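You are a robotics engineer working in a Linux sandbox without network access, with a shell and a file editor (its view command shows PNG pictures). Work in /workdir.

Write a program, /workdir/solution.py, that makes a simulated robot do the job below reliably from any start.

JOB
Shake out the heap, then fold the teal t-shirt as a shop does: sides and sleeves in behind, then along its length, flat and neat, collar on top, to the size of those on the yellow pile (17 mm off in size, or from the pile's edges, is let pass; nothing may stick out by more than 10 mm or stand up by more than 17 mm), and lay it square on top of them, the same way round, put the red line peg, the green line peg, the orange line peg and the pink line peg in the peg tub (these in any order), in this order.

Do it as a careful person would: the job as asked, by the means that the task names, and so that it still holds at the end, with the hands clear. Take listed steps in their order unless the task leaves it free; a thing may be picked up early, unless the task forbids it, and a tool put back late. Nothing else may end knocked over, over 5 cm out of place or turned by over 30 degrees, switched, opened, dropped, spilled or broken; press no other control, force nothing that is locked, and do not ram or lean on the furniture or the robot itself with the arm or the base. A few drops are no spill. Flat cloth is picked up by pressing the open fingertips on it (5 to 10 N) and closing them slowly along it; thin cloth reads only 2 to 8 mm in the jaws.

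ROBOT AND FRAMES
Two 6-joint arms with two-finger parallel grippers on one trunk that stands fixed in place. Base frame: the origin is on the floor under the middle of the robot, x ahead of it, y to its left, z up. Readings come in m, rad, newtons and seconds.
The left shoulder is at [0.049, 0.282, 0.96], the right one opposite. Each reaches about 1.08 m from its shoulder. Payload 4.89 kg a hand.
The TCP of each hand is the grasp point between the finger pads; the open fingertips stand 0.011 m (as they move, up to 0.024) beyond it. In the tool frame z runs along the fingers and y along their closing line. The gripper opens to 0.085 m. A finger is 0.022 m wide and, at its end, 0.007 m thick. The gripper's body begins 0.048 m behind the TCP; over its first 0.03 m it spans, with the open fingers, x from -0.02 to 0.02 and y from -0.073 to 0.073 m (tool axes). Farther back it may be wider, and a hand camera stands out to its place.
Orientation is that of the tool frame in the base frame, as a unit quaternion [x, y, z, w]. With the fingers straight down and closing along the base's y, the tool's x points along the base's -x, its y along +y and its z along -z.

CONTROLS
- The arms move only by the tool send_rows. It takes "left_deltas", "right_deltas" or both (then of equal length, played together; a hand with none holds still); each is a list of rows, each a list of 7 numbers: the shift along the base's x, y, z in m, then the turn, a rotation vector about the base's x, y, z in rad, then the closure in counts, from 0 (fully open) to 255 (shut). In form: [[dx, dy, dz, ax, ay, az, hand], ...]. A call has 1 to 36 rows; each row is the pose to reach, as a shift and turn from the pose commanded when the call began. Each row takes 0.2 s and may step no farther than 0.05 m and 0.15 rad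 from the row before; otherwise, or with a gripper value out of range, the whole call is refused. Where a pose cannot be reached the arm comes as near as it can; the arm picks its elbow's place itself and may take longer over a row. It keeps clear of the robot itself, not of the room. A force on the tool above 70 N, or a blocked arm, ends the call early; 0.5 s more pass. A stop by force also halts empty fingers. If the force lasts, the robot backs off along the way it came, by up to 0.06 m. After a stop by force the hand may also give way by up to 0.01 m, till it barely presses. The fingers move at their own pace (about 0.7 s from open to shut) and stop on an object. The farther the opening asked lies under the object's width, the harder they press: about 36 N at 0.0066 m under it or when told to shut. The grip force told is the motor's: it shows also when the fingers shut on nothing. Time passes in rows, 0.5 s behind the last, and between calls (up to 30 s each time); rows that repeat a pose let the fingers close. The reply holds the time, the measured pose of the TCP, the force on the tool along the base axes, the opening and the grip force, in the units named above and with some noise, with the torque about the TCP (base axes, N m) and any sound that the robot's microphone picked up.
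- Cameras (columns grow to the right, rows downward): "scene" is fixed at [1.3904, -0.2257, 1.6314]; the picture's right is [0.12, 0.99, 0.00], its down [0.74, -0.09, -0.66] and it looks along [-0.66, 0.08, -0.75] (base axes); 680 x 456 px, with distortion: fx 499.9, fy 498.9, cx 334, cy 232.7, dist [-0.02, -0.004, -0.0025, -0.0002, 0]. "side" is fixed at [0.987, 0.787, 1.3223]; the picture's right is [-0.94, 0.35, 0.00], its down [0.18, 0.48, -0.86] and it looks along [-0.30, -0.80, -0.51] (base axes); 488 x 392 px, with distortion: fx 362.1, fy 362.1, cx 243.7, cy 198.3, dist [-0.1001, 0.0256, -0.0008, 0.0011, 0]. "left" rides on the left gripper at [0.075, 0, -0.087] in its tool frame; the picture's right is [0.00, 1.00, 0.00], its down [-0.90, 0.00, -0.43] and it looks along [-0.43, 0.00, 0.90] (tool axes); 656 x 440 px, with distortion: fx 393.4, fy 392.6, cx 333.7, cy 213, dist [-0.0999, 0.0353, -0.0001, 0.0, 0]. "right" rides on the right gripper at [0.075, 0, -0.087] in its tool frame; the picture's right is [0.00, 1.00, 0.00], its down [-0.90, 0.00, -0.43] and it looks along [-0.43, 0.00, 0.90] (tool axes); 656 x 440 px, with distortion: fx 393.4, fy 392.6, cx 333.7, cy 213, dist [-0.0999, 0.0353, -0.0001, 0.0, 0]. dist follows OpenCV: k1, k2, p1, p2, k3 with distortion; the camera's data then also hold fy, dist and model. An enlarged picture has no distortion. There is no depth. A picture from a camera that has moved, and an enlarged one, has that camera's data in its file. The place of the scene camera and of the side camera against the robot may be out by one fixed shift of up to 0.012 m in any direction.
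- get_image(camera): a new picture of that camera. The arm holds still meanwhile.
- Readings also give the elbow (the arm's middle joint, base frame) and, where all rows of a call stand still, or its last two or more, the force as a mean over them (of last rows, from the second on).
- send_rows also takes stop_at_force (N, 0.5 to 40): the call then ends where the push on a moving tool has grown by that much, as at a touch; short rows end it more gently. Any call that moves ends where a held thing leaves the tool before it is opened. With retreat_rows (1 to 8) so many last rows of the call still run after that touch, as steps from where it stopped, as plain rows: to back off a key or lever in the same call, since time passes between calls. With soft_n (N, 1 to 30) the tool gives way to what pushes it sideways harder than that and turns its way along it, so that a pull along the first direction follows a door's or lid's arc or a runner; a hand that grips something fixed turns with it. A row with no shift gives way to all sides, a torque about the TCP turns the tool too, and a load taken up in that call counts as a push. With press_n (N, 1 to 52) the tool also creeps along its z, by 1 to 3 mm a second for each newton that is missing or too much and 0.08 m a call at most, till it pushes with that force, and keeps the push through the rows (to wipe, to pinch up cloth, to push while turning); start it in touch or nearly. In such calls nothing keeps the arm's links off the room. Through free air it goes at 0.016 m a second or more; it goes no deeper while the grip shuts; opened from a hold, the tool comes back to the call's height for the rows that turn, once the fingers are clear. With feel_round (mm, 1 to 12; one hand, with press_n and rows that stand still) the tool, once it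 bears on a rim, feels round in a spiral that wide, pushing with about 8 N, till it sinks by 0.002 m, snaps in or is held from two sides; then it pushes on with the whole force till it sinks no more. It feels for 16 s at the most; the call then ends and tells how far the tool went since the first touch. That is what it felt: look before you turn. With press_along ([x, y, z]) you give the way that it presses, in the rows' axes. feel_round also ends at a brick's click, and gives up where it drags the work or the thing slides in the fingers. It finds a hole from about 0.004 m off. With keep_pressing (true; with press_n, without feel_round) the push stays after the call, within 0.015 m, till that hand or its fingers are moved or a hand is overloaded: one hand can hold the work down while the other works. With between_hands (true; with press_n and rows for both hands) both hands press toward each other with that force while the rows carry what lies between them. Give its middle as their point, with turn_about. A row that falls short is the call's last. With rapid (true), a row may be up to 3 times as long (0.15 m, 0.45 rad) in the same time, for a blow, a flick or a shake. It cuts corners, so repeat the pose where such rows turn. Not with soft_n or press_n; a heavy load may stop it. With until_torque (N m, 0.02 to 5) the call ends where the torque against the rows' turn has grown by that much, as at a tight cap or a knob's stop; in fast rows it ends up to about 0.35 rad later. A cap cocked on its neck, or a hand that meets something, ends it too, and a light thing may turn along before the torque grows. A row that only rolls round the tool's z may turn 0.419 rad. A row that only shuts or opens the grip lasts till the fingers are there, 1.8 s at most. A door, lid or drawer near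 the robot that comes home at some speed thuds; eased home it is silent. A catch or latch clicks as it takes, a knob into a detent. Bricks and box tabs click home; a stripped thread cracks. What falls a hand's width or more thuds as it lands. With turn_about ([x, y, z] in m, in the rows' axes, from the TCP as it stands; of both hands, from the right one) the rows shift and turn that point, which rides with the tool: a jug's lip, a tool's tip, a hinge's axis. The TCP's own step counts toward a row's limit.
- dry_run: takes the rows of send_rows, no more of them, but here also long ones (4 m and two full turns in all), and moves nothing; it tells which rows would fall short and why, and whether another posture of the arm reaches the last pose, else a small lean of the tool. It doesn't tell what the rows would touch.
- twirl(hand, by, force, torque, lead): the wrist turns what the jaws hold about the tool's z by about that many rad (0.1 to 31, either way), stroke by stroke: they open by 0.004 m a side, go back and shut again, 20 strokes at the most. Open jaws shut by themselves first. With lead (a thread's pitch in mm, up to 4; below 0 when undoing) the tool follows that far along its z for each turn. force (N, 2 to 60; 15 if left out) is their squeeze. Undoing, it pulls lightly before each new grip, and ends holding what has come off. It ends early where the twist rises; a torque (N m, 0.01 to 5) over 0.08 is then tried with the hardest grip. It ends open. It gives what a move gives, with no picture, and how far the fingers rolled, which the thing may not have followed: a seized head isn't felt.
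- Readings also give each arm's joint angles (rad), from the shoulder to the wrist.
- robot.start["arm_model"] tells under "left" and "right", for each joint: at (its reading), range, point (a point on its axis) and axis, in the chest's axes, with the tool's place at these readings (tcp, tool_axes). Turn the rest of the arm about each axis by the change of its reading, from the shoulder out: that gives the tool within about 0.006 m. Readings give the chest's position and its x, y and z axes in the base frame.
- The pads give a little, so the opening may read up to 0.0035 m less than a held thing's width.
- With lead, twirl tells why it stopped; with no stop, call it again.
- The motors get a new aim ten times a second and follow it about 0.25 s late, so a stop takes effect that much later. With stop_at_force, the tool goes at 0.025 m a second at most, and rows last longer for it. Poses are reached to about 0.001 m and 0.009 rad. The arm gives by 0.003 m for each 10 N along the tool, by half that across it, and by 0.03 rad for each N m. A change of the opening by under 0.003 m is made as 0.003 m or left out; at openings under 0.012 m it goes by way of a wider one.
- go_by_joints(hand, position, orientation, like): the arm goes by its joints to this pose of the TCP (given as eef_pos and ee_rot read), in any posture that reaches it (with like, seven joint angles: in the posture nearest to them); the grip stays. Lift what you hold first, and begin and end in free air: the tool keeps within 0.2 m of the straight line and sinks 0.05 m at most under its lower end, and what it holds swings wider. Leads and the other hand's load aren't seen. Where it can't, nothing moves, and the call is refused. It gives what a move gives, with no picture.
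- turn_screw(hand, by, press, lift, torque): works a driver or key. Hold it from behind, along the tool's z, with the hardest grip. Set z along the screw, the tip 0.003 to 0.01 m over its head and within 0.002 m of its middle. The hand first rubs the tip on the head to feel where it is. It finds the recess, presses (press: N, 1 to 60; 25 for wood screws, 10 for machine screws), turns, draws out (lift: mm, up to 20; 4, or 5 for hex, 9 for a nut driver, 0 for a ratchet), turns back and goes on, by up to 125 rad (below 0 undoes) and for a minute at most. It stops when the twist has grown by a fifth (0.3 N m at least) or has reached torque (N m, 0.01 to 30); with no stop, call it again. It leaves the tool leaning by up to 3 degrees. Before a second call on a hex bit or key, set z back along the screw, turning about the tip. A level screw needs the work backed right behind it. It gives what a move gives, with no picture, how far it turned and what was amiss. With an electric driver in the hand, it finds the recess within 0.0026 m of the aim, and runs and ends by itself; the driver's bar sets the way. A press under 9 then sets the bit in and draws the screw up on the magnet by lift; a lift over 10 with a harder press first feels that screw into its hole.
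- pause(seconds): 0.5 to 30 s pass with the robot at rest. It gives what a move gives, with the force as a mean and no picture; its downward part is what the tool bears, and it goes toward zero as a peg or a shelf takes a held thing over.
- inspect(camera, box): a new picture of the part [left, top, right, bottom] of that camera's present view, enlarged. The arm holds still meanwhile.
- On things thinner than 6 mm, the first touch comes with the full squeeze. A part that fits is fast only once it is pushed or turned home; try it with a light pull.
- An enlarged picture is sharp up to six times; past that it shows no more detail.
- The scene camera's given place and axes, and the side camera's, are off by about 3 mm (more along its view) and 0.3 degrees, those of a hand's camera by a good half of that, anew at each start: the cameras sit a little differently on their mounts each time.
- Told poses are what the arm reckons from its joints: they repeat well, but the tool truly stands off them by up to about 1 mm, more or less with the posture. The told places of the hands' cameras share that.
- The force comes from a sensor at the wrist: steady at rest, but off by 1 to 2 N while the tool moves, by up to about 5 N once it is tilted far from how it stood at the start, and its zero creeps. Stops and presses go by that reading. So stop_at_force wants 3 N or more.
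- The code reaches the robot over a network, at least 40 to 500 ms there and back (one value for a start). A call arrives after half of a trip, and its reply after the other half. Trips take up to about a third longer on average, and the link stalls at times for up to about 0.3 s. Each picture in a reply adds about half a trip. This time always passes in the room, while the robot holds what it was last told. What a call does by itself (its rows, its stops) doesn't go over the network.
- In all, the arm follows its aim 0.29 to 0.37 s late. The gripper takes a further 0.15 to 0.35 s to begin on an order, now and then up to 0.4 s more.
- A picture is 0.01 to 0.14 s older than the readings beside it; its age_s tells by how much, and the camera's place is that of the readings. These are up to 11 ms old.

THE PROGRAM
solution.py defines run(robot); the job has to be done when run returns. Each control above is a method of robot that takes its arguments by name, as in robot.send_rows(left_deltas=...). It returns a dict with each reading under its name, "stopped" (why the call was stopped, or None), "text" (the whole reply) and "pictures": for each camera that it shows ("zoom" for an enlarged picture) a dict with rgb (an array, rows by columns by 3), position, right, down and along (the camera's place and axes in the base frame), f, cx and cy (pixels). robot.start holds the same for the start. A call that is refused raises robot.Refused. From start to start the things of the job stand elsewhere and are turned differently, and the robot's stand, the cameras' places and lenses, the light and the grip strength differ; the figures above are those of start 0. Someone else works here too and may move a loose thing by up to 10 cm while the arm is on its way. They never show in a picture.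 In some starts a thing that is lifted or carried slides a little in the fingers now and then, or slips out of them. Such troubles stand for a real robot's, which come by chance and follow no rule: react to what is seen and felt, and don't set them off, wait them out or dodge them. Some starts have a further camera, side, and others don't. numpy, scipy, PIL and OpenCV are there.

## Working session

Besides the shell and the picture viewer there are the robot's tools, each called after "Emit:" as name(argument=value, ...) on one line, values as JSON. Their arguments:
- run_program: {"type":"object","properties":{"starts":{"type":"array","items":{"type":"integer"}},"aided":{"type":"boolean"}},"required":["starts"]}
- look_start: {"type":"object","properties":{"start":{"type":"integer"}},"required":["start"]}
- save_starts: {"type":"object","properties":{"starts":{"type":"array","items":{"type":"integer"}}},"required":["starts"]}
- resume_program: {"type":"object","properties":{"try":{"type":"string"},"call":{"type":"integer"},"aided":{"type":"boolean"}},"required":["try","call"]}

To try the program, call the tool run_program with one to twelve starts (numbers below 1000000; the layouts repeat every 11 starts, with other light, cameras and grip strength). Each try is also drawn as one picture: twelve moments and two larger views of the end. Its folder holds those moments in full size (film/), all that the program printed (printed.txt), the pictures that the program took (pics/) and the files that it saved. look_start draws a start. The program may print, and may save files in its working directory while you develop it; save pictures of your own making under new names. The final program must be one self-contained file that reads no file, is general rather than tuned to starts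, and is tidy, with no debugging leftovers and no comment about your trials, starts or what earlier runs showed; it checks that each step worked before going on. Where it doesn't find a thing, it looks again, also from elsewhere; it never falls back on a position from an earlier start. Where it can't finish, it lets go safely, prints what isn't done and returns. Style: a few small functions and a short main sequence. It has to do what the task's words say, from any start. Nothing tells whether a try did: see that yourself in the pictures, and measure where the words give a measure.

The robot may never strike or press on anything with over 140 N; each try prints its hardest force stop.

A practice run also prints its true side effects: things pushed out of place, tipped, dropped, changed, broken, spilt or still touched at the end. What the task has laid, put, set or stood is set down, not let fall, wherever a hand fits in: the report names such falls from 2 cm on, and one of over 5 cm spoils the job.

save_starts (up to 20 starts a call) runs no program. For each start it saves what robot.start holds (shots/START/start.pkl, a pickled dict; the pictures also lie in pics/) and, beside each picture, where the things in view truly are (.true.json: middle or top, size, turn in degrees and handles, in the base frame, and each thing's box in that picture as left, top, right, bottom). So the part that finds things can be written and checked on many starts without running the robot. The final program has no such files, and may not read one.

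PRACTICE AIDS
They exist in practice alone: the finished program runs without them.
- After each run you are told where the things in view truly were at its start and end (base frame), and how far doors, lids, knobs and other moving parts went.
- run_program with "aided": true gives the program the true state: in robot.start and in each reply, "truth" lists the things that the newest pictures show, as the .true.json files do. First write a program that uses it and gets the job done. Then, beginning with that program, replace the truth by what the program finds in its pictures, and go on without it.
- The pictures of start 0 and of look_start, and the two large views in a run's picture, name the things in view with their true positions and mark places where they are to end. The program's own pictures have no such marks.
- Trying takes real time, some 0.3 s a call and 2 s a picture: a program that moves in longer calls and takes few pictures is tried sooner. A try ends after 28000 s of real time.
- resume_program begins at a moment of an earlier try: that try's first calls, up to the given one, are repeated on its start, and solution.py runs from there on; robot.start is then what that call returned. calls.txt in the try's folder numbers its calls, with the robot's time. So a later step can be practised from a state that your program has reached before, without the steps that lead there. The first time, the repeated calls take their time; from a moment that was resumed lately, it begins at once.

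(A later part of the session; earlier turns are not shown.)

```bash
cd /workdir; sed -n 421,900p dev/prog.py
```

```text
        return self.origin + across * self.across + along * self.along

    def crossing(self, axis, value):
        """The two outermost places where the outline meets a line of the frame."""
        others = self.points[abs(self.points[:, axis] - value) < 0.004, 1 - axis]
        if not len(others):
            raise Trouble("the shirt is out of shape")
        return np.array([others.min(), others.max()])

    def sides(self, along):
        return self.crossing(1, along)

    def ends(self, across):
        return self.crossing(0, across)

    def corner(self, guess, outward):
        """The point of the outline near a guess that lies farthest in a direction."""
        off = np.linalg.norm(self.points - guess, axis=1)
        return self.outline[np.argmax(self.points @ outward - (off > off.min() + 0.03))]


def fit(outline, model):
    """Lay a model outline on a seen one. Gives the mean misfit and the shirt's frame."""
    tree, fits = cKDTree(outline), []
    points = model @ [1, 1j]
    seen = outline @ [1, 1j]
    for turn in np.exp(2j * np.pi * np.arange(12) / 12):
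        shift = seen.mean() - turn * points.mean()
        for scale in np.geomspace(0.05, 0.006, 40):
            moved = turn * points + shift
            off, nearest = tree.query(np.c_[moved.real, moved.imag])
            weights = 1 / (1 + (off / scale) ** 2)
            a, b = np.average(points, weights=weights), np.average(seen[nearest], weights=weights)
            turn = np.exp(1j * np.angle(weights @ ((seen[nearest] - b) * np.conj(points - a))))
            shift = b - turn * a
        fits.append((np.minimum(off, 0.03).mean(), shift, turn))
    misfit, shift, turn = min(fits, key=lambda f: f[0])
    return misfit, Frame(outline, np.array([shift.real, shift.imag]), np.array([-turn.imag, turn.real]))


def shows_print(view, outline):
    return (covered(outline) & cells(view, "red")).sum() * CELL ** 2 > 0.0004


# ---------------------------------------------------------------- handling the shirt

def pinch(bot, ways, least=0.002):
    """Pinch the cloth at the first of these ways, again where it reads thinner than `least`.

    Gives the poses for the other ways.
    """
    at = ways[0]
    over = {h: shifted(s, [0, 0.06 * SIDE[h] * (len(at) > 1), 0.085]) for h, s in at.items()}
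    poses = plan([over, {h: shifted(s, 0.04 * UP) for h, s in at.items()}, *ways], bot.poses(), True)
    bot.move(*poses[:2], {h: shifted(q, 0.01 * UP) for h, q in poses[2].items()}, poses[2])
    squeeze(bot, list(at), least)
    return poses[3:]


def squeeze(bot, hands, least):
    opening = bot.opening[hands[0]]
    for again in range(3):
        if again:
            bot.slide_fingers(hands, min(OPEN, opening + 0.008 * again), 5)
        bot.slide_fingers(hands, 0, 9.5 if again else K.get('force', 7))
        log('PINCH', again, least, [bot.width(h) for h in hands])  #dev
        hands = [h for h in hands if bot.width(h) < least]
        if not hands:
            return
    if not all(bot.holds(h) for h in hands):
        raise Trouble("the fingers caught no cloth")


def release(bot, away=(0, 0), opening=0.026, depth=0.03):
    """Open both hands a little and draw them off the cloth."""
    ease = np.r_[0.004 * np.array(away), 0.004]
    bot.move(*[{h: shifted(q, k * ease, k * opening) for h, q in bot.poses().items()} for k in (0.5, 1)])
    back = {}
    for h, q in bot.poses().items():
        along_fingers = shifted(q, ease + 0.008 * UP - depth * rotation(q).as_matrix()[:, 2])
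        back[h] = along_fingers if arm(h, along_fingers)[1][0] < 0.004 else shifted(q, 0.04 * UP)
    bot.move(back)


def let_go(bot, mid):
    """After trouble: set down what the hands still hold, in the working room, and open them."""
    now = bot.poses()
    bot.carry({h: spot(q, max(q[2], 0.9), q[3], opening=q[6]) for h, q in now.items()})
    if any(bot.holds(h) for h in SIDE):
        bot.carry(*[{h: spot([x, mid + 0.13 * SIDE[h]], z, q[3], opening=q[6]) for h, q in now.items()}
                    for x, z in ((0.8, 1.1), (0.72, TABLE + 0.05))])
        release(bot)


def see_shirt(bot, mid):
    """The shirt's outline, and whether its print shows."""
    view = survey(bot, mid)
    outline = find(view, "teal")
    if outline is None or np.linalg.norm(middle(outline) - [0.8, mid]) > 0.2:
        return locate(bot, "right", "teal", None if outline is None else middle(outline), TABLE + 0.004), False
    return outline, shows_print(view, outline)


def within_tip(outline, tip):
    """A point to pinch just inside a tip of the cloth, and the bearing from the tip inward."""
    inward = unit(middle(outline[np.linalg.norm(outline - tip, axis=1) < 0.05]) - tip)
    return tip + 0.021 * inward, bearing(inward)


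def loose_tip(outline, corner=None):
    """The tip in the right hand's reach that sticks out farthest, or that is nearest to a known corner."""
    out = np.linalg.norm(outline - middle(outline), axis=1)
    peaks = out >= np.max([np.roll(out, k) for k in range(-15, 16)], axis=0)
    far = np.linalg.norm(outline - arm_base("right")[:2], axis=1)
    if corner is not None:
        return outline[np.argmax(out - np.linalg.norm(outline - corner, axis=1) - 100 * np.maximum(0, far - 1.08))]
    return outline[np.argmax(out + peaks - 100 * np.maximum(0, far - 0.96))]


def pinch_one(bot, hand, xy, inward):
    """Pinch the cloth at one point, where it may lie on other folds or on the pile."""
    wishes = [spot(xy, TABLE + 0.002, inward + turn, opening=0.044) for turn in (90, 60, 120, 30, 150, 0)]
    wish = min(wishes, key=lambda s: arm(hand, plan([{hand: s}], bot.poses(), True)[0][hand])[1][0] > 0)
    poses = plan([{hand: shifted(wish, z * UP)} for z in (0.14, 0.06, 0)], bot.poses(), True)
    bot.move(*poses[:2])
    bot.feel_down(hand, TABLE + 0.001)
    squeeze(bot, [hand], 0.002)


def shake_out(bot, mid, xy, inward):
    """Shake the shirt by one point, take its lowest corner as well, and lay it out drawn taut between the two.

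    Gives the place of that corner.
    """
    bot.carry({"left": spot([0.55, max(0.4, xy[1] + 0.4)], 1.15, opening=OPEN)})
    pinch_one(bot, "right", xy, inward)
    bot.nudge(["right"], (-0.01, 0, 0.05))
    bot.carry(*[{"right": spot(p, z)} for p, z in (
        (xy - [0.05, 0], 0.99), ((0.76, (xy[1] + mid + 0.1) / 2), 1.2), ((0.76, mid + 0.1), 1.2))], either_way=True)
    bot.shake(["right"], 0.05 * UP)
    bot.carry(*[{"right": spot([0.76, mid + y], z)} for y, z in ((0.1, 1.18), (0.05, 1.08), (-0.25, 0.84))])
    bot.carry({"left": spot([0.68, mid + 0.15], 1.08, opening=OPEN)})
    rope = find(colours(bot.picture("left"), TABLE + 0.006), "teal")
    if rope is None:
        raise Trouble("the shirt is not under the right hand")
    lowest = rope[np.argmax(rope[:, 1])]
    xy = lowest + 0.62 * (within_tip(rope, lowest)[0] - lowest)
    log('ROPE', lowest, xy)  #dev
    pinch(bot, [{"left": spot(xy, TABLE + 0.002, bearing(xy - bot.pose("right")[:2]) - 90, opening=0.044)}])
    span = np.linalg.norm(bot.pose("left")[:3] - bot.pose("right")[:3])
    bot.carry(pair([0.73, mid], 0.98, 0.85 * span, yaw=0), pair([0.68, mid], 1.1, span - 0.015, yaw=0))
    span -= 0.015
    while span < 0.52 and bot.reading["right_contact_force"][1] - bot.reading["left_contact_force"][1] < 2.6:
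        span += 0.015
        bot.carry(pair([0.68, mid], 1.1, span, yaw=0))
    bot.carry(*[pair([0.87, mid - 0.005] - back * toward(18), z, span, 18, yaw=0)
                for back, z in ((0.32, 1.06), (0.3, 0.93), (0.19, 0.83), (0.02, 0.78), (0, 0.75))])
    corner = bot.pose("left")[:2]
    release(bot)
    return corner


def lay_by_side(bot, mid, shirt, turn_over):
    """Hang the shirt by the sleeve and hem of one side and draw it flat onto the table, collar to the right."""
    sleeve = shirt.corner(SLEEVE_TIP * [-1, 1], [-1, -0.3])
    hem = shirt.corner(HEM_CORNER * [-1, 1], [-0.7, 0.7])
    facing = bearing(hem - sleeve) - 90
    inward, down_side = toward(facing), toward(facing + 90)
    sleeve, hem = sleeve + 0.018 * inward + 0.008 * down_side, hem + K['hem'][0] * inward - K['hem'][1] * down_side
    centre, span, y = (sleeve + hem) / 2, np.linalg.norm(hem - sleeve), mid - 0.01
    ways = [pair(centre, TABLE + 0.002, span, facing, opening=0.04),
            pair(centre + 0.02 * inward, TABLE + 0.1, span, facing)]
    span += 0.006
    ways.append(pair(centre + 0.05 * inward, 1.0, span, 0.6 * facing))
    if turn_over:
        path = [(0.68, 1.22, 0), (0.56, 1.24, 0), (0.56, 1.18, 0), (0.62, 1.1, 0), (0.85, 0.87, 0),
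                (0.96, 0.785, 0), (0.99, 0.755, 0)]
    else:
        path = [(0.85, 1.22, 0), (1.02, 1.22, 30), (1.03, 1.17, 30), (0.98, 1.1, 30), (0.75, 0.87, 30),
                (0.625, 0.785, 40), (0.595, 0.752, 40)]
    y -= (K['hem'][1] - 0.018) / 2
    poses = pinch(bot, ways + [pair([x, y], z, span, lean=lean) for x, z, lean in path])
    bot.move(*poses[:3])
    if K['shake']:
        bot.shake(SIDE, 0.03 * UP)
    bot.move(*poses[3:])
    release(bot, (1 if turn_over else -1, 0))


def lay_by_shoulders(bot, mid, shirt):
    """Shake the shirt by its shoulders, so that the body hangs straight, and draw it flat onto the table."""
    near, far = [shirt.at(at, shirt.ends(at)[0] + 0.016) for at in (-0.11, 0.11)]
    centre, span, facing = (near + far) / 2, np.linalg.norm(far - near), bearing(far - near) - 90
    ways = [pair(centre, TABLE + 0.002, span, facing, opening=0.04)]
    span += 0.004
    ways += [pair(centre - on * toward(facing), TABLE + z, span, facing) for on, z in ((0.04, 0.1), (0.2, 0.3))]
    ways += [pair([0.8, mid - 0.145] + on * toward(108), TABLE + z, span, -72) for on, z in (
        (0.3, 0.45), (0.39, 0.42), (0.39, 0.36), (0.35, 0.29), (0.15, 0.12), (0.035, 0.035), (0, 0.006))]
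    poses = pinch(bot, ways)
    bot.move(*poses[:3])
    bot.shake(SIDE, 0.04 * UP)
    bot.picture("scene")  #dev
    bot.move(*poses[3:])
    release(bot, -toward(108))
    outline, face_up = see_shirt(bot, mid)
    misfit, shirt = fit(outline, LAID)
    log('FIT', np.round([misfit, 0, 0], 4), face_up, shirt.origin, bearing(shirt.along), 0)  #dev
    return shirt


def spread(bot, mid, corner=None):
    """Get the shirt to lie open, face up, collar to the right. Gives its frame."""
    lays = 0
    for _ in range(10):
        outline, face_up = see_shirt(bot, mid)
        (whole, shirt), (one, side) = fit(outline, LAID), fit(outline, ONE_SIDE)
        other, mirrored = fit(outline, ONE_SIDE * [-1, 1])
        log('FIT', np.round([whole, one, other], 4), face_up, shirt.origin, bearing(shirt.along), bearing(side.along))  #dev
        if whole < 0.007 and face_up and area(outline) > 0.118 and 85 < bearing(shirt.along) < 125:
            return lay_by_shoulders(bot, mid, shirt) if K['shoulders'] else shirt
        if one < 0.006 and 15 < bearing(side.along) < 130 and lays < 2:
            lay_by_side(bot, mid, side, turn_over=not face_up)
            lays, corner = lays + 1, None
            continue
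        holds = [(frame.at(s * 0.19, 0.1), bearing(-s * frame.across))
                 for misfit, frame, s in ((one, side, -1), (other, mirrored, 1)) if misfit < 0.006]
        holds = [h for h in holds if np.linalg.norm(h[0] - arm_base("right")[:2]) < 1.0]
        hold = holds[0] if holds else within_tip(outline, loose_tip(outline, corner))
        log('TIP', *hold, len(holds))  #dev
        lays, corner = 0, shake_out(bot, mid, *hold)
    raise Trouble("the shirt does not lie open")


def fold_line(shirt, at_shoulder, at_hem):
    """Where the line of a side fold meets the shoulder and the hem: (middle, length, facing)."""
    shoulder = shirt.at(at_shoulder, shirt.ends(at_shoulder)[0] + 0.02)
    hem = shirt.at(at_hem, shirt.ends(at_hem)[1] - 0.018)
    return (shoulder + hem) / 2, np.linalg.norm(hem - shoulder), bearing(hem - shoulder) - 90


def fold_near_side(bot, mid, shirt):
    """Lift the shirt by the near fold line, so that side and sleeve hang behind, and lay it down on them."""
    centre, span, facing = fold_line(shirt, -K['f'][0], -K['f'][1])
    ways = [pair(centre, TABLE + 0.002, span, facing, opening=K['w'])]
    span += K['taut']
    ways += [pair(centre + on * toward(facing), TABLE + z, span, facing) for on, z in ((0.04, 0.1), (0.2, 0.3))]
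    ways += [pair([0.66, mid - 0.02] + on * toward(15), TABLE + z, span, 15, lean=lean) for on, z, lean in (
        (0.33, 0.36, 25), (0.345, 0.33, 25), (0.33, 0.26, 25), (0.27, 0.2, 25), (0.13, 0.105, 30),
        (0.035, 0.04, 40), (0, 0.006, 40))]
    poses = pinch(bot, ways, 0.0033)
    bot.move(*poses[:3])
    if K['shake']:
        bot.shake(SIDE, 0.025 * UP)
    bot.move(*poses[3:])
    release(bot, -toward(15), 0.024)


def fold_far_side(bot, mid):
    """Lift the far fold line till side and sleeve hang free, and lay it down on them."""
    outline, face_up = see_shirt(bot, mid)
    misfit, shirt = fit(outline, np.c_[np.maximum(SHIRT[:, 0], -np.mean(K['f'])), SHIRT[:, 1]])
    log('FIT2', misfit, shirt.origin, bearing(shirt.along))  #dev
    if misfit > 0.009 or not face_up or not 70 < bearing(shirt.along) < 130:
        raise Trouble("the first side is not folded in")
    centre, span, facing = fold_line(shirt, shirt.sides(0.08)[0] + K['W'][0], shirt.sides(0.36)[0] + K['W'][1])
    ways = [pair(centre, TABLE + 0.002, span, facing, opening=K['w'])]
    ways += [pair(centre - back * toward(facing), TABLE + z, span + K['taut'], facing, lean=-lean)
             for back, z, lean in K['tuck']]
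    bot.move(*pinch(bot, ways, 0.0033), step=0.04)
    release(bot, toward(facing), 0.024)


def see_strip(bot, mid):
    """The frame of the shirt once both sides are folded in."""
    outline, face_up = see_shirt(bot, mid)
    centre, axis, (width, length) = box(outline)
    along = toward(axis % 180)
    strip = Frame(outline, centre, along)
    collar = strip.points[:, 1].min()
    strip = Frame(outline, strip.at(strip.sides(collar + 0.12).mean(), collar), along)
    log('STRIP', [round(np.ptp(strip.sides(u)) * 1e3) for u in (0.05, 0.12, 0.22, 0.32, 0.38)], width, length)  #dev
    if not (face_up and 0.39 < length < 0.46 and 0.13 < width < 0.24):
        raise Trouble("the sides are not folded in neatly")
    return strip


PILE_STEP = np.array([-0.005, 0.033, 4])  # x, y and turn


class Pile:
    """Where the yellow pile was last seen: its middle, and the bearing of its collar."""

    def __init__(self, bot):
        outline = find(survey(bot, 0, 0.33), "yellow")
        self.centre, self.pushed = None if outline is None else middle(outline), 0
        self.look(bot)

    def look(self, bot):
        """The collar is in the half with the more seams."""
        outline = locate(bot, "right", "yellow", self.centre, PILE_TOP - 0.006)
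        self.centre, axis, _ = box(outline)
        shade = np.log(laid_out(bot.picture("right"), PILE_TOP).sum(2) + 20)
        seams = (cv2.GaussianBlur(shade, (0, 0), 1) - cv2.GaussianBlur(shade, (0, 0), 3)) ** 2
        far, near = [seams[np.linalg.norm(GRID - self.centre - s * 0.055 * toward(axis), axis=2) < 0.04].mean()
                     for s in (1, -1)]
        log('PILE', self.centre, axis, _, np.round(np.sqrt([far, near]), 4))  #dev
        self.collar = axis if near < 2 * far else axis + 180

    def at(self, to_collar, to_left):
        return self.centre + to_collar * toward(self.collar) + to_left * toward(self.collar + 90)

    def push(self, bot, steps):
        """Slide the pile by so many PILE_STEPs, with the open right fingers against its side."""
        ways = []
        for done, off, z in ((0, 0.07, 0.13), (0, 0.035, 0.007), (0, 0.005, 0.007), (1, 0.005, 0.007),
                             (1, 0.035, 0.007), (1, 0.07, 0.13)):
            *centre, collar = np.r_[self.centre, self.collar] + done * steps * PILE_STEP
            on = np.sign(steps) * toward(collar + 90)
            ways.append({"right": spot(centre - (FOLDED[0] / 2 + off) * on, TABLE + z, collar + 90, 33 * on, 0.08)})
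        poses = plan(ways, bot.poses(), True)
        bot.move(*poses[:2])
        bot.move(*poses[2:5], step=0.012)
        bot.move(poses[5])
        self.centre, self.collar, self.pushed = np.array(centre), collar, self.pushed + steps

    def bring_in_reach(self, bot):
        """Slide the pile over, if need be, till the left hand reaches its collar."""
        for steps in range(6):
            *centre, collar = np.r_[self.centre, self.collar] + steps * PILE_STEP
            wish = pair(centre + 0.115 * toward(collar), PILE_TOP + 0.215, 0.075, collar)["left"]
            if arm("left", choices("left", wish)[0][0])[1][0] < 0.004:
                break
        if steps:
            self.push(bot, steps)
            self.look(bot)


def fold_onto_pile(bot, strip, pile):
    """Lift the strip by its middle, so that the hem half hangs behind, and lay it on the pile, collar first."""
    near, far = strip.sides(FOLDED[1])
    centre, span = strip.at((near + far) / 2, K['al']), far - near - 2 * K['inset']
    d = (K['wy'] - 0.056) / 2
    facing, to_collar, inward = bearing(-strip.along), -strip.along, K['inward']
    ways = [pair(centre, TABLE + 0.004, span, facing, inward=inward, opening=K['wy'])]
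    span += K['tauty']
    ways += [pair(centre + on * to_collar, TABLE + z, span, facing, inward=inward)
             for on, z in ((0.02, 0.05), (0.09, 0.135), (0.15, 0.255))]
    lifted, high = centre + 0.15 * to_collar, PILE_TOP + 0.25
    turned, start = np.array([0.72, max(lifted[1], -0.1)]), pile.at(0.115, 0)
    ways += [pair(lifted + (turned - lifted) * k, high, span, facing + (pile.collar - facing) * k, inward=inward)
             for k in (0.25, 0.5, 0.75, 1)]
    ways += [pair(turned + (start - turned) * k, high, span, pile.collar, inward=inward) for k in (0.5, 1)]
    lay = [pair(pile.at(on + d * k, 0), PILE_TOP + z - d * (1 - k), span, pile.collar, lean=lean, inward=inward)
           for (on, z, lean), k in zip(K['lay'], (0, 0, 0.5, 1, 1))]
    poses = pinch(bot, ways + lay, 0.005)
    bot.move(*poses[:-len(lay)])
    bot.picture("scene")  #dev
    bot.move(*poses[-len(lay):], step=0.03)
    release(bot, -toward(pile.collar), 0.028, 0.03 + 1.5 * d)
    bot.nudge(SIDE, (-0.02, 0, 0.05))


def misses(bot, pile):
    """By how much the folded shirt misses the limits of size and place; 0 or less if it keeps them."""
    now = bot.poses()
    bot.carry({h: spot(pile.centre + [-0.1, 0.1 + 0.2 * SIDE[h]], 0.95, q[3], opening=OPEN) for h, q in now.items()})
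    view = colours(look_down(bot, "right", pile.centre, PILE_TOP + 0.28), PILE_TOP + 0.015)
    outline = find(view, "teal")
    if outline is None or not shows_print(view, outline):
        return np.inf
    points = Frame(outline, pile.centre, toward(pile.collar)).points
    out = np.r_[points.max(0), -points.min(0)] - np.tile(FOLDED, 2) / 2
    log('END', np.round(np.ptp(points, axis=0) * 1e3), 'right far left near', np.round(out * 1e3))  #dev
    return max(out.max() - 0.01, -out.min() - 0.017, abs(np.ptp(points, axis=0) - FOLDED).max() - 0.017)


def fold_shirt(bot, mid, pile):
    """Fold the shirt onto the pile, anew if a step fails. Tells whether it lies there as it should."""
    on_pile = False
    for _ in range(K['tries']):
        nextknobs(_)  #dev
        try:
            corner = None
            if on_pile:
                on_pile = False
                corner = shake_out(bot, mid, pile.at(0.088, -0.06), pile.collar + 180)
            fold_near_side(bot, mid, spread(bot, mid, corner))
            fold_far_side(bot, mid)
            survey(bot, mid)
            pile.look(bot)
            pile.bring_in_reach(bot)
            fold_onto_pile(bot, see_strip(bot, mid), pile)
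            on_pile = True
            miss = misses(bot, pile)
            endviews(bot, pile.centre, pile.collar, globals())  #dev
            if miss <= 0 and not K.get('again'):
                return True
        except Trouble as trouble:
            print("Folding:", trouble)
            log('TROUBLE', trouble)  #dev
            let_go(bot, mid)
    return False


# ---------------------------------------------------------------- the pegs

def take_peg(bot, colour, outline):
    """Grip a peg across its middle with the left hand and lift it."""
    hand = "left"
    for _ in range(4):
        centre, axis, _ = box(outline)
        bot.carry({hand: spot(centre, TABLE + 0.12, axis, opening=0.06)}, either_way=True)
        outline = find_peg(colours(bot.picture(hand), TABLE + 0.014), colour)
        if outline is None:
            raise Trouble(f"the {colour} peg is not where it was seen")
        if np.linalg.norm(box(outline)[0] - centre) < 0.015:
            break
    centre, axis, _ = box(outline)
    log('PEG', colour, *box(outline))  #dev
    bot.carry(*[{hand: spot(centre, TABLE + z, axis, opening=0.04)} for z in (0.07, 0.036)])
    if bot.feel_down(hand, TABLE - 0.003) > TABLE + 0.016:
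        raise Trouble(f"the fingers do not get down beside the {colour} peg")
    bot.nudge([hand], 0.004 * UP)
    bot.nudge([hand], opening=0)
    bot.nudge([hand], 0.09 * UP)
    if not 0.006 < bot.width(hand) < 0.032:
        raise Trouble(f"the {colour} peg is not in the fingers")


def set_peg_down(bot, xy, axis, highest):
    """Lower the peg till it touches, and let go only if that is no higher than `highest`."""
    hand = "left"
    bot.carry(*[{hand: spot(xy, TABLE + z, axis)} for z in (0.11, 0.064)], either_way=True)
    if bot.feel_down(hand, TABLE - 0.003) > highest:
        raise Trouble("the peg met something on its way down")
    bot.nudge([hand], 0.001 * UP, max(bot.width(hand), 0.015) + 0.011)
    bot.nudge([hand], 0.09 * UP)


def free_place(view, mid):
    """A place on the left of the working room that is clear of the pegs and the tub."""
    taken = sum(cells(view, colour) for colour in (*PEGS, "blue", "teal"))
    room = cv2.distanceTransform(1 - cv2.medianBlur(taken, 3), cv2.DIST_L2, 3)
    x, y = GRID.transpose(2, 0, 1)
    allowed = (0.6 < x) & (x < 0.8) & (mid + 0.33 < y) & (y < mid + 0.45)
    return GRID[allowed][np.argmax(room[allowed])]


def put_peg_back(bot, place):
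    """After trouble: lift the left hand and lay aside a peg that it still holds."""
    bot.nudge(["left"], UP * max(0, TABLE + 0.11 - bot.pose("left")[2]))
    if bot.holds("left"):
        set_peg_down(bot, place, 0, np.inf)


def make_room(bot, pile):
    """Choose the middle line of the room between pile and tub, and lay aside the pegs that are in it."""
    least = max(pile.at(end * FOLDED[1] / 2, FOLDED[0] / 2)[1] for end in (1, -1)) + 0.235
    for _ in range(6):
        view = survey(bot, 0, 0.33)
        tub = find(view, "blue")
        most = least if tub is None else tub[:, 1].min() - 0.255
        mid = np.clip(0, least, most) if least < most else (least + most) / 2
        pegs = {colour: find_peg(view, colour) for colour in PEGS}
        pegs = [(c, o) for c, o in pegs.items() if o is not None and (o @ [-0.2, 1]).min() < mid + 0.1]
        log('ROOM', mid, least, most, [p[0] for p in pegs])  #dev
        if not pegs:
            break
        place = free_place(view, mid)
        try:
            take_peg(bot, *pegs[0])
            set_peg_down(bot, place, 0, TABLE + 0.02)
        except Trouble as trouble:
            print("Laying a peg aside:", trouble)
            put_peg_back(bot, place)
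    return mid


def pegs_to_tub(bot, mid):
    """Lay the pegs in the tub, two side by side and two across those. Gives those that are not in it."""
```

```bash
cd /workdir; sed -n 900,940p dev/prog.py; cat dev/knobs.py; cat dev/aid.py; cat dev/ed.py; cat dev/sim.py
```

```text
    """Lay the pegs in the tub, two side by side and two across those. Gives those that are not in it."""
    inside, tub = [], None
    for _ in range(10):
        view = survey(bot, 0, 0.33)
        seen = find(view, "blue")
        tub = middle(seen) if seen is not None else tub
        pegs = {colour: find_peg(view, colour) for colour in PEGS}
        pegs = {c: o for c, o in pegs.items() if o is not None and (tub is None or np.linalg.norm(box(o)[0] - tub) > 0.06)}
        inside = [colour for colour in inside if colour not in pegs]
        if not pegs:
            break
        colour = min(pegs, key=lambda c: box(pegs[c])[0][0])
        try:
            take_peg(bot, colour, pegs[colour])
            tub, axis, _ = box(locate(bot, "left", "blue", tub, TABLE + 0.034))
            log('TUB', tub, axis, _)  #dev
            offset, turn = [(0.022, 0), (-0.022, 0), (0.017, 90), (-0.017, 90)][len(inside)]
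            if not bot.holds("left"):
                raise Trouble(f"the {colour} peg slipped out")
            set_peg_down(bot, tub + offset * toward(axis + turn + 180 * (axis < 0)), axis + turn + 90, TABLE + 0.046)
            inside.append(colour)
        except Trouble as trouble:
            print("Putting a peg in the tub:", trouble)
            put_peg_back(bot, free_place(view, mid))
    return [colour for colour in PEGS if colour not in inside]


def run(robot):
    return guarded(main, robot)  #dev
def main(robot):  #dev
    bot = Bot(robot)
    pile = Pile(bot)
    pile.bring_in_reach(bot)
    mid = make_room(bot, pile)
    fold_shirt(bot, mid, pile)
    if pile.pushed:
        pile.push(bot, -pile.pushed)
    if K.get('pegs'):  #dev
        print('left out:', pegs_to_tub(bot, mid))
TUCKS=dict(
 line=[(0.02,0.04,0),(0.085,0.11,0),(0.165,0.175,0),(0.16,0.148,10),(0.13,0.118,20),(0.08,0.075,30),(0.03,0.034,40),(0.0,0.006,40)],
 low=[(0.02,0.04,0),(0.085,0.11,0),(0.165,0.172,0),(0.195,0.168,0),(0.19,0.14,10),(0.15,0.1,20),(0.09,0.062,30),(0.035,0.03,40),(0,0.006,40)],
 back=[(0.02,0.04,0),(0.085,0.11,0),(0.165,0.172,0),(0.225,0.16,0),(0.215,0.135,10),(0.16,0.115,20),(0.09,0.085,30),(0.035,0.04,40),(0,0.006,40)])
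BASE=dict(f=(0.082,0.084),W=(0.16,0.162),w=0.046,taut=0.012,tuck=TUCKS['line'],inset=0.045,wy=0.056,al=0.229,tauty=0.008,inward=33,tries=1,again=0,pegs=0,shake=0,shoulders=0,hem=(0.016,0.018),
 lay=((0.115,0.215,20),(0.1,0.195,25),(0.005,0.125,35),(-0.066,0.05,45),(-0.089,0.015,45)))
def vary(n,k):
    i=({723:724,724:723}.get(n,n)-716)%24
    v=[dict(hem=(0.016,0.018)),dict(hem=(0.011,0.04)),dict(hem=(0.011,0.065)),dict(shoulders=1)][i%4]
    t=list(TUCKS)[i%3]; wy,al=[(0.056,0.229),(0.07,0.227),(0.083,0.224)][(i//3+i//12)%3]
    return dict(v,t=t,wy=wy,al=al,shake=(i//4+i//12)%2 if i%4 else 1)
"""development helpers: logging and per-start knobs"""
import os,re,time,numpy as np
from lib import log,startno
_t=[0,time.time()]
def logplan(cost,poses,arm):
    log('PLAN',round(cost),{h:' '.join('%d/%d/%d'%tuple(p[h][3:6]) for p in poses) for h in poses[0]})
    bad=max(arm(h,p[h])[1][0] for p in poses for h in p)
    if bad>0: log('UNREACH',round(bad,3))
def logmove(rows,clear,arm):
    bad=max(arm(h,np.array([r[h] for r in rows[1:]]))[1].max() for h in rows[0])
    if bad>0.008: log('UNREACH move',round(bad,3))
    if min(clear)<0.01: log('CLOSE',np.round(min(clear),3),int(np.argmin(clear)),len(clear))
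def logsend(s):
    L=s.reading; f=lambda h:f"{np.round(s.pose(h)[:3],3)} {np.round(s.pose(h)[3:6])} w={L[h+'_width']:.4f} F={L[h+'_contact_force']}"
    log(f"[t={L['t']:.1f} dt={L['t']-_t[0]:.1f} real={time.time()-_t[1]:.1f}] L {f('left')} R {f('right')} stop={str(L['stopped'])[:90]}"); _t[:]=L['t'],time.time()
def logpic(L):
    log('pic',list(L['pictures'])[0],[{k:v for k,v in t.items() if k!='box'} for t in L.get('truth') or []]); return L
K={}
def nextknobs(k):
    import knobs
    v=knobs.vary(startno(),k); K.clear(); K.update(knobs.BASE,**v); K['tuck']=knobs.TUCKS[K.get('t','line')]; log('VARY',v)
def guarded(main,robot):
    import traceback,knobs
    K.clear(); K.update(knobs.BASE)
    try: main(robot)
    except Exception as e: log(traceback.format_exc()); print('FAIL',repr(e)[:80])
def endviews(bot,G,ga,g):
    spot=g['spot']; q=bot.pose('right')
    def views():
        log('VIEWS',*G,ga)
        for s in(1,-1): bot.move({'right':g['shifted'](q,(0.025*s,0.04*s,-0.03))}); bot.picture('right')
    views()
    if K.get('pat'):
        u=g['toward'](ga); v=g['toward'](ga+90)
        for a in(-0.085,-0.04,0.005,0.05):
            bot.carry({'right':spot(G+u*a,0.87,ga,opening=0.07)},{'right':spot(G+u*a,0.825,ga,opening=0.07)}); bot.feel_down('right',0.79,8); bot.nudge(['right'],(0,0,0.05))
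        bot.move({'right':q}); log('PATTED'); views()
    if not K.get('sideview'): return
    bot.move({'right':spot(G-[0.15,0.2],1.1,opening=0.085)},{'left':spot(G+g['toward'](ga+90)*0.27,0.86,ga-90,(0,60),0.085)}); bot.picture('left')
    bot.carry({'left':spot(G+g['toward'](ga+90)*0.35,1.0,ga-90,opening=0.085)})

s=open('/workdir/dev/prog.py').read()
def rep(a,b):
    global s
    assert s.count(a)==1,(s.count(a),a); s=s.replace(a,b)
def block(first,nxt,new):
    global s
    i=s.index(first); j=s.index(nxt,i); s=s[:i]+new+s[j:]
def save(): open('/workdir/dev/prog.py','w').write(s)
"""kinematic stand-in that draws flat pictures of a layout; catches slips in the code and reach problems"""
import sys,json,glob,os,time; sys.path[:0]=['/workdir/dev']
import numpy as np, cv2
from scipy.spatial.transform import Rotation as Rot
from geo import project
import prog,aid,lib,knobs
from prog import toward,SHIRT
RGB={'red':(200,50,45),'green':(50,130,60),'orange':(220,110,40),'pink':(220,120,160)}
def rect(c,a,l,w): u,v=toward(a),toward(a+90); return np.array([c+u*l/2*i+v*w/2*j for i,j in((1,1),(1,-1),(-1,-1),(-1,1))])
class Sim:
    class Refused(Exception): pass
    def __init__(s,n,script=None):
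        th=json.load(open(f'/workdir/shots/{n%11}/pics/000_scene.true.json'))['things']; g=lambda k:[t for t in th if k in t['name']]
        s.S={'t':0.0,'stopped':None,'left_eef_pos':[0.5,0.25,1.05],'right_eef_pos':[0.52,-0.2,1.03]}
        for h in('left','right'): s.S.update({h+'_ee_rot':[0,1,0,0],h+'_width':0.085,h+'_contact_force':[0,0,0]})
        s.start=dict(s.S); s.pegs={t['name'].split()[0]:[np.array(t['centre'][:2]),t['yaw']+90] for t in g('line peg')}; s.held=None
        y=g('yellow'); s.pile=(np.array(y[0]['centre'][:2]),y[0]['yaw']+90) if y else (np.array([0.718,-0.517]),-5)
        t=g('tub')[0]; s.tub=np.array(t.get('top',t.get('centre'))[:2])
        K=np.array(g('teal')[0]['own_corners'])[:,:2]; c=np.array(g('teal')[0]['centre'][:2]); s.shirt=cv2.convexHull(np.float32([*K[2:],*rect(c,0,0.12,0.12)]))[:,0]; s.print=None; s.z=0.742
        s.script=script or ['diag','flat','half','strip','packet']*2; s.closed=set()
    def lay(s,what):
        mid=(s.S['left_eef_pos'][1]+s.S['right_eef_pos'][1])/2; P=SHIRT.copy(); f=aid.K['f'][0]+0.006; s.z=0.745
        o,a={'diag':((0.755,mid-0.195),62),'flat':((0.83,mid-0.19),108),'down':((0.75,mid-0.19),75),'half':((0.785,mid-0.19),105),'strip':((0.785,mid-0.19),105),'packet':(s.pile[0]+0.114*toward(s.pile[1]),s.pile[1]+180),'heap':((0.75,mid),0)}[what]
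        if what in('half','strip'): P[:,0]=np.clip(P[:,0],-f,1 if what=='half' else f)
        if what=='packet': P=np.clip(P,[-0.094,0],[0.094,0.228]); s.z=0.797
        if what=='heap': P=P*0.4
        a=toward(a); M=np.array([[a[1],-a[0]],a]); s.shirt=o+P@M; s.print=None if what in('down','heap') else o+rect(np.array([0,0.2]),0,0.09,0.025)@M
        if what=='diag': s.shirt-=np.outer(np.maximum(0,(s.shirt-[0.88,mid])@toward(18)),toward(18)); s.shirt[:,1]=np.maximum(s.shirt[:,1],mid-0.24)
    def send_rows(s,**k):
        lim=3 if k.get('rapid') else 1; s.S['stopped']=None; start=np.array(s.S['right_eef_pos'])
        for h in('left','right'):
            r=k.get(h+'_deltas')
            if r is None: continue
            r=np.array(r); assert 1<=len(r)<=36; p=np.vstack([np.zeros(6),r[:,:6]]); R=Rot.from_rotvec(p[:,3:])
            assert np.linalg.norm(np.diff(p[:,:3],axis=0),axis=1).max()<=0.05*lim,'step'
            assert (R[1:]*R[:-1].inv()).magnitude().max()<=0.15*lim,'turn'
            assert r[:,6].min()>=0 and r[:,6].max()<=255
            P=s.S[h+'_eef_pos']+r[-1,:3]; s.S[h+'_eef_pos']=list(P); s.S[h+'_ee_rot']=list((R[-1]*Rot.from_quat(s.S[h+'_ee_rot'])).as_quat()); s.S[h+'_width']=max(0.006,0.085*(1-r[-1,6]/255)); n=len(r)
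            if r[-1,6]==255 and h not in s.closed:
                s.closed.add(h); near=[c for c,v in s.pegs.items() if np.linalg.norm(v[0]-P[:2])<0.012]
                if near and h=='left' and 'press_n' not in k: s.held=near[0]
                elif h=='right': s.cloth=True
            if s.held and h=='left': s.pegs[s.held][0]=P[:2].copy(); s.S['left_width']=0.017
            if r[-1,6]<255 and h in s.closed:
                s.closed.discard(h)
                if h=='left': s.held=None
                if h=='right' and 'press_n' not in k and s.script: s.lay(s.script.pop(0))
        if s.closed=={'right'} and abs(s.S['right_eef_pos'][2]-0.865)<0.02 and not any(v for v in k if v.startswith('left')) and s.S['right_eef_pos'][0]<0.8:
            y=s.S['right_eef_pos'][1]; s.shirt=np.array([(0.76,y),(0.85,y+0.2),(0.82,y+0.35),(0.7,y+0.3),(0.68,y+0.1)]); s.print=None; s.z=0.745
        if 'right_deltas' in k and 'left_deltas' not in k and not s.closed:
            for p in start+np.array(k['right_deltas'])[:,:3]:
                v=toward(s.pile[1]+90); e=(p[:2]-s.pile[0])@v
                if p[2]<0.775 and abs((p[:2]-s.pile[0])@toward(s.pile[1]))<0.05 and abs(e)<0.11: s.pile=(p[:2]-v*np.sign(e)*0.11,prog.wrap((Rot.from_quat(s.S['right_ee_rot'])*prog.DOWN.inv()).as_euler('ZXY',degrees=True)[0]-90,180))
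        d=s.S['left_eef_pos'][1]-s.S['right_eef_pos'][1]; s.S['right_contact_force']=[0,5*(d>0.415),0]
        s.S['t']+=0.2*n+0.7; return dict(s.S)
    def get_image(s,camera):
        if camera=='scene': p=dict(position=np.array([1.39,-0.22,1.63]),right=np.array([0.12,0.99,0]),down=np.array([0.74,-0.09,-0.66]),along=np.array([-0.66,0.08,-0.75]),f=500,cx=334,cy=232)
        else:
            M=Rot.from_quat(s.S[camera+'_ee_rot']).as_matrix(); p=dict(position=s.S[camera+'_eef_pos']+M@[0.075,0,-0.087],right=M[:,1],down=M@[-0.903,0,-0.43],along=M@[-0.43,0,0.903],f=393,cx=333,cy=213)
        im=np.full((440,656,3),(200,156,106),np.uint8)
        def poly(P,z,c):
            P=np.c_[P,np.full(len(P),z)]
            if ((P-p['position'])@p['along']).min()>0.03: cv2.fillPoly(im,[np.int32(project(p,P).round())],c)
        poly(rect(s.tub,90,0.13,0.11),0.775,(100,120,140)); poly(rect(*s.pile,0.229,0.189),0.778,(200,156,75)); poly(rect(s.pile[0]+0.05*toward(s.pile[1]),s.pile[1],0.004,0.08),0.782,(150,117,54))
        poly(s.shirt,s.z,(70,112,96))
        if s.print is not None: poly(s.print,s.z,RGB['red'])
        for c,(xy,a) in s.pegs.items():
            if c!=s.held: poly(rect(xy,a,0.06,0.02),0.754,RGB[c])
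        s.S['t']+=0.3; return {**s.S,'pictures':{camera:{**p,'rgb':im}}}
if __name__=='__main__':
    for n in map(int,sys.argv[1:]):
        aid.startno=lambda:n; lib.log('=====',n); t=time.time(); sc=os.environ.get('SCRIPT'); f=Sim(n,sc and sc.split(',')); prog.run(f); lib.log('=====T',round(f.S['t']),round(time.time()-t),f.script,f.pile)
```

```bash
cd /workdir; cat dev/ends.py; cat dev/own.py; cat dev/surv.py; cat /tmp/t/c1.py; ls runs; ls runs/019* | head -30
```

```text
"""end pictures, stereo heights and edges of runs: python3 ends.py 013"""
import sys,glob,ast,json,re; sys.path.insert(0,'/workdir/dev')
from geo import *; from mont import *; from stereo import heights
import prog as P
PILES={0:(.718,-.517,-5),1:(.746,-.199,3),2:(.72,-.287,-12),3:(.726,-.279,-13),4:(.70,-.21,4),5:(.699,-.179,-6),6:(.706,-.416,8),7:(.72,-.38,6),8:(.702,-.345,4),9:(.717,-.303,25),10:(.691,-.411,1)}
def turned(p,G,a):
    c,s=np.cos(np.radians(a)),np.sin(np.radians(a)); R=np.array([[c,s,0],[-s,c,0],[0,0,1]]); q=dict(p); q['position']=R@(p['position']-[*G,0])
    for k in('right','down','along'): q[k]=R@p[k]
    return q
BOX=(-0.15,0.15,-0.135,0.135); res=0.0012
def tealmask(im):
    l=np.log(cv2.GaussianBlur(im.astype(np.float32),(0,0),1)+8); m=((l[...,2]-l[...,1])<-0.12).astype(np.uint8)*(im.sum(2)>60); m=cv2.morphologyEx(m.astype(np.uint8),cv2.MORPH_OPEN,np.ones((3,3),np.uint8))
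    c=max(cv2.findContours(m,0,1)[0],key=cv2.contourArea); return cv2.drawContours(m*0,[c],0,1,-1)
def one(a,b,G,az):
    a,b=turned(load(a),G,az),turned(load(b),G,az); H,q=heights(a,b,BOX,np.arange(0.775,0.85,0.0015),res,6)
    im=ortho(a,0.795,*BOX,res); m=tealmask(im)&tealmask(ortho(b,0.795,*BOX,res))
    V=cv2.applyColorMap(np.clip((H-0.782)/0.05*255,0,255).astype(np.uint8),cv2.COLORMAP_TURBO); V[m==0]=0
    k=cv2.erode(m,np.ones((13,13),np.uint8))>0; r,c=np.nonzero(m); x=BOX[1]-r*res; y=BOX[3]-c*res
    px=lambda u,v:(int((BOX[3]-v)/res),int((BOX[1]-u)/res)); cv2.rectangle(im,px(0.1145,0.0945),px(-0.1145,-0.0945),(255,255,255),1)
    wid=[round(np.ptp(y[abs(x-(x.min()+u))<0.003])*1e3) if (abs(x-(x.min()+u))<0.003).any() else 0 for u in(0.02,0.08,0.14,0.19)]
    return im,V,'%.0fx%.0f far%+.0f near%+.0f left%+.0f right%+.0f w%s h%s'%(np.ptp(y)*1e3,np.ptp(x)*1e3,x.max()*1e3-114.5,-x.min()*1e3-114.5,y.max()*1e3-94.5,-y.min()*1e3-94.5,wid,np.percentile((H[k]-0.782)*1e3,[50,90,98]).round())
if __name__=='__main__':
  A=[];L=[]
  for D in sorted(sum([glob.glob(f'/workdir/runs/{a}*') for a in sys.argv[1:]],[])):
    n=int(D.split('start')[-1]); T=open(D+'/log.txt').read().splitlines()
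    ps=sorted(glob.glob(D+'/pics/*right.png'))[-sum(l.startswith('pic right') for l in T):]
    for m,e in enumerate([i for i,l in enumerate(T) if l.startswith('VIEWS')]):
        last=lambda tag:[l for l in T[:e] if l.startswith(tag)][-1]
        *G,az=PILES[n%11] if n%11 else map(float,T[e].split()[1:4]); G=np.array(G); k=sum(l.startswith('pic right') for l in T[:e])
        im,V,txt=one(ps[k],ps[k+1],G,az); S=[t for t in ast.literal_eval([l for l in T[e:] if l.startswith('pic right')][0].split(' ',2)[2]) if 'teal' in t['name']]
        print(f'{n}.{m}',txt.replace(',','').replace('.',''),'top',S and round((S[0]['top_z']-0.782)*1e3),re.sub(r"[{}':,]|0\.0?",'',last('VARY')[5:]),'strip',last('STRIP')[7:30].replace(',',''),'Y',re.sub(r'0\.00?|[][,]','',last('PINCH 0 0.005')[14:]))
        A.append(np.vstack([im,V[20:-20:2,:]])); L.append(f'{n}.{m}')
  mont(A,6 if len(A)<13 else 8,'/workdir/v/a.png',1,L)
"""true sleeve tips and hem corners in the shirt's frame at each stage: python3 own.py 017"""
import sys,glob,ast,re,numpy as np
def toward(a): return np.array([np.cos(np.radians(a)),np.sin(np.radians(a))])
for D in sorted(sum([glob.glob(f'/workdir/runs/{a}*') for a in sys.argv[1:]],[])):
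    S=None; az=None; out=''; V=''
    for l in open(D+'/log.txt'):
        if l.startswith('pic '):
            T=[t for t in ast.literal_eval(l.split(' ',2)[2]) if 'teal' in t['name']]
            if T: S=T[0]
            continue
        n=[float(v) for v in re.findall(r'-?\d+\.?\d*(?:e-?\d+)?',l[4:])]
        def get(az,z0):
            nk=np.array(S['neck'][:2]); O=np.array(S['own_corners']); u=toward(az); v=np.array([u[1],-u[0]])
            return (S['top_z']-z0)*1e3,np.c_[(O[:,:2]-nk)@v,(O[:,:2]-nk)@u]*1e3
        if l.startswith('VARY'): V=re.sub(r"[{}':,()]|0\.0?",'',l[5:-1]); out=''
        elif l.startswith('FIT ') and 'True' in l and n[0]<0.012 and 85<n[5]<130: t,P=get(n[5],0.74); out+=' F%.0f h%.0f,%.0f'%(t,*P[:2,0])
        elif l.startswith('FIT2'): az=n[3]; t,P=get(az,0.74); out+=' | H%.0f s%.0f h%.0f,%.0f'%(t,P[2,0],*P[:2,0])
        elif l.startswith('PINCH') and n[0]>0: out+=' re'
        elif l.startswith('STRIP'): t,P=get(az,0.74); out+=' | S%.0f s%.0f,%.0f w%d,%d,%d'%(t,*P[2:,0],n[1],n[2],n[4])
        elif l.startswith('PILE'): pa=n[2]
        elif l.startswith('END'): t,P=get(pa+180,0.782); print(D[-3:],V,'::',out,'| E%.0f s%.0f/%.0f,%.0f/%.0f'%(t,*P[2:].ravel()),'%.0f'%n[0])
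"""survey pictures that go with log lines, true corners marked: python3 surv.py TAG index cols run..."""
import sys,glob,ast,os; sys.path.insert(0,'/workdir/dev')
from geo import *; from mont import *
def at(D,tag,idx,truth=False):
    T=open(D+'/log.txt').read().splitlines(); e=[i for i,l in enumerate(T) if l.startswith(tag+' ')]; out=[]
    for i in (e if idx=='all' else [e[int(j)] for j in idx.split(',') if int(j)<len(e)]):
        k=[sum(l.startswith('pic '+c) for l in T[:i]) for c in('left','right')]
        out.append([load(sorted(glob.glob(D+f'/pics/*{c}.png'))[j]) for c,j in zip(('left','right'),k)])
        if truth: out[-1].append([t for t in ast.literal_eval([l for l in T[:i] if l.startswith('pic ')][-1].split(' ',2)[2]) if 'teal' in t['name']])
    return out
def fused(l,r,S,res=0.002):
    mid=(l['position'][1]+r['position'][1])/2
    im=np.hstack([top(l,0.746,(0.54,1.13,mid,mid+0.3),res,False),top(r,0.746,(0.54,1.13,mid-0.3,mid),res,False)])
    im=np.uint8(255*(im/255.)**0.8)
    for j,p in enumerate(S[0]['own_corners'] if S else []): cv2.circle(im,(int((mid+0.3-p[1])/res),int((1.13-p[0])/res)),3,(255,0,255) if j<2 else (0,255,255),-1)
    return im
if __name__=='__main__':
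    A=[];L=[]
    for D in sorted(sum([glob.glob(f'/workdir/runs/{a}') for a in sys.argv[4:]],[])):
        for tag,idx in zip(sys.argv[1].split('+'),sys.argv[2].split('+')):
            for j,(l,r,S) in enumerate(at(D,tag,idx,True)):
                A.append(fused(l,r,S,float(os.environ.get('RES',0.002)))); L.append(D.split('start')[-1]+'.'+str(j))
    mont(A,int(sys.argv[3]),'/workdir/v/a.png',1,L)
import sys,glob; sys.path.insert(0,'/workdir/dev')
from geo import *; from mont import *
import prog as P
fs=sorted(glob.glob('/workdir/runs/019_start729/pics/*.png')); print([f.split('/')[-1] for f in fs])
A=[]
PAL=np.uint8([(100,150,200),(220,220,220),(128,128,128),(200,100,0),(120,120,0),(0,255,255),(0,0,255),(0,200,0),(0,128,255),(200,100,255)])
for f in [f for f in fs if '/000' not in f and 'left' not in f][:4]:
    p=load(f); A.append(cv2.resize(p['rgb'][...,::-1],(400,270))); A.append(cv2.resize(PAL[P.colours(p,0.776)][::-1,::-1][:,250:],(400,270)))
    im=P.laid_out(p,0.78); L=np.log(im+8); t=L[...,0]-L[...,1]+1j*(L[...,2]-L[...,1])
    for xy in((0.726,-0.279),(0.7,-0.1),(0.7,-0.45)):
        k=np.linalg.norm(P.GRID-xy,axis=2)<0.03; print(f[-13:],xy,np.round(t[k].mean(),2),im[k].mean(0).round())
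mont(A,4,'/workdir/v/a.png',1)
002_start0
003_start0
003_start1
003_start2
003_start3
004_start18
004_start29
004_start40
004_start7
005_start17
005_start28
005_start39
005_start50
005_start6
005_start61
006_start17
006_start28
006_start39
006_start50
006_start6
006_start61
006_start72
006_start83
007_start105
007_start116
007_start127
007_start138
007_start149
007_start160
007_start171
007_start94
008_start182
008_start193
008_start204
008_start215
008_start226
008_start237
008_start248
008_start259
009_start270
009_start281
009_start292
009_start303
009_start314
009_start325
009_start336
009_start347
009_start358
009_start369
009_start380
009_start391
010_start402
010_start413
010_start424
010_start435
010_start446
010_start457
010_start468
010_start479
010_start490
010_start501
010_start512
010_start523
011_start534
011_start545
011_start556
011_start567
011_start578
011_start589
011_start600
011_start611
011_start622
011_start633
011_start644
011_start655
012_start671
012_start672
012_start673
012_start674
012_start675
012_start676
012_start677
012_start678
012_start679
012_start680
012_start681
013_start683
013_start684
013_start685
013_start686
013_start687
013_start688
013_start689
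013_start690
013_start691
013_start692
013_start699
013_start700
014_start690
015_start690
016_start690
017_start704
017_start705
017_start706
017_start707
017_start708
017_start709
017_start710
017_start711
017_start712
017_start713
017_start714
017_start715
018_start716
018_start717
018_start718
018_start719
018_start720
018_start721
018_start722
018_start723
018_start724
018_start725
018_start726
018_start727
019_start728
019_start729
019_start730
019_start731
019_start732
019_start733
019_start734
019_start735
019_start736
019_start737
019_start738
019_start739
runs/019_start728:
calls.txt
film
film.png
log.txt
pics
printed.txt
solution.py

runs/019_start729:
calls.txt
film
film.png
log.txt
pics
printed.txt
solution.py

runs/019_start730:
calls.txt
film
film.png
log.txt
pics
printed.txt
solution.py

runs/019_start731:
calls.txt
film
```

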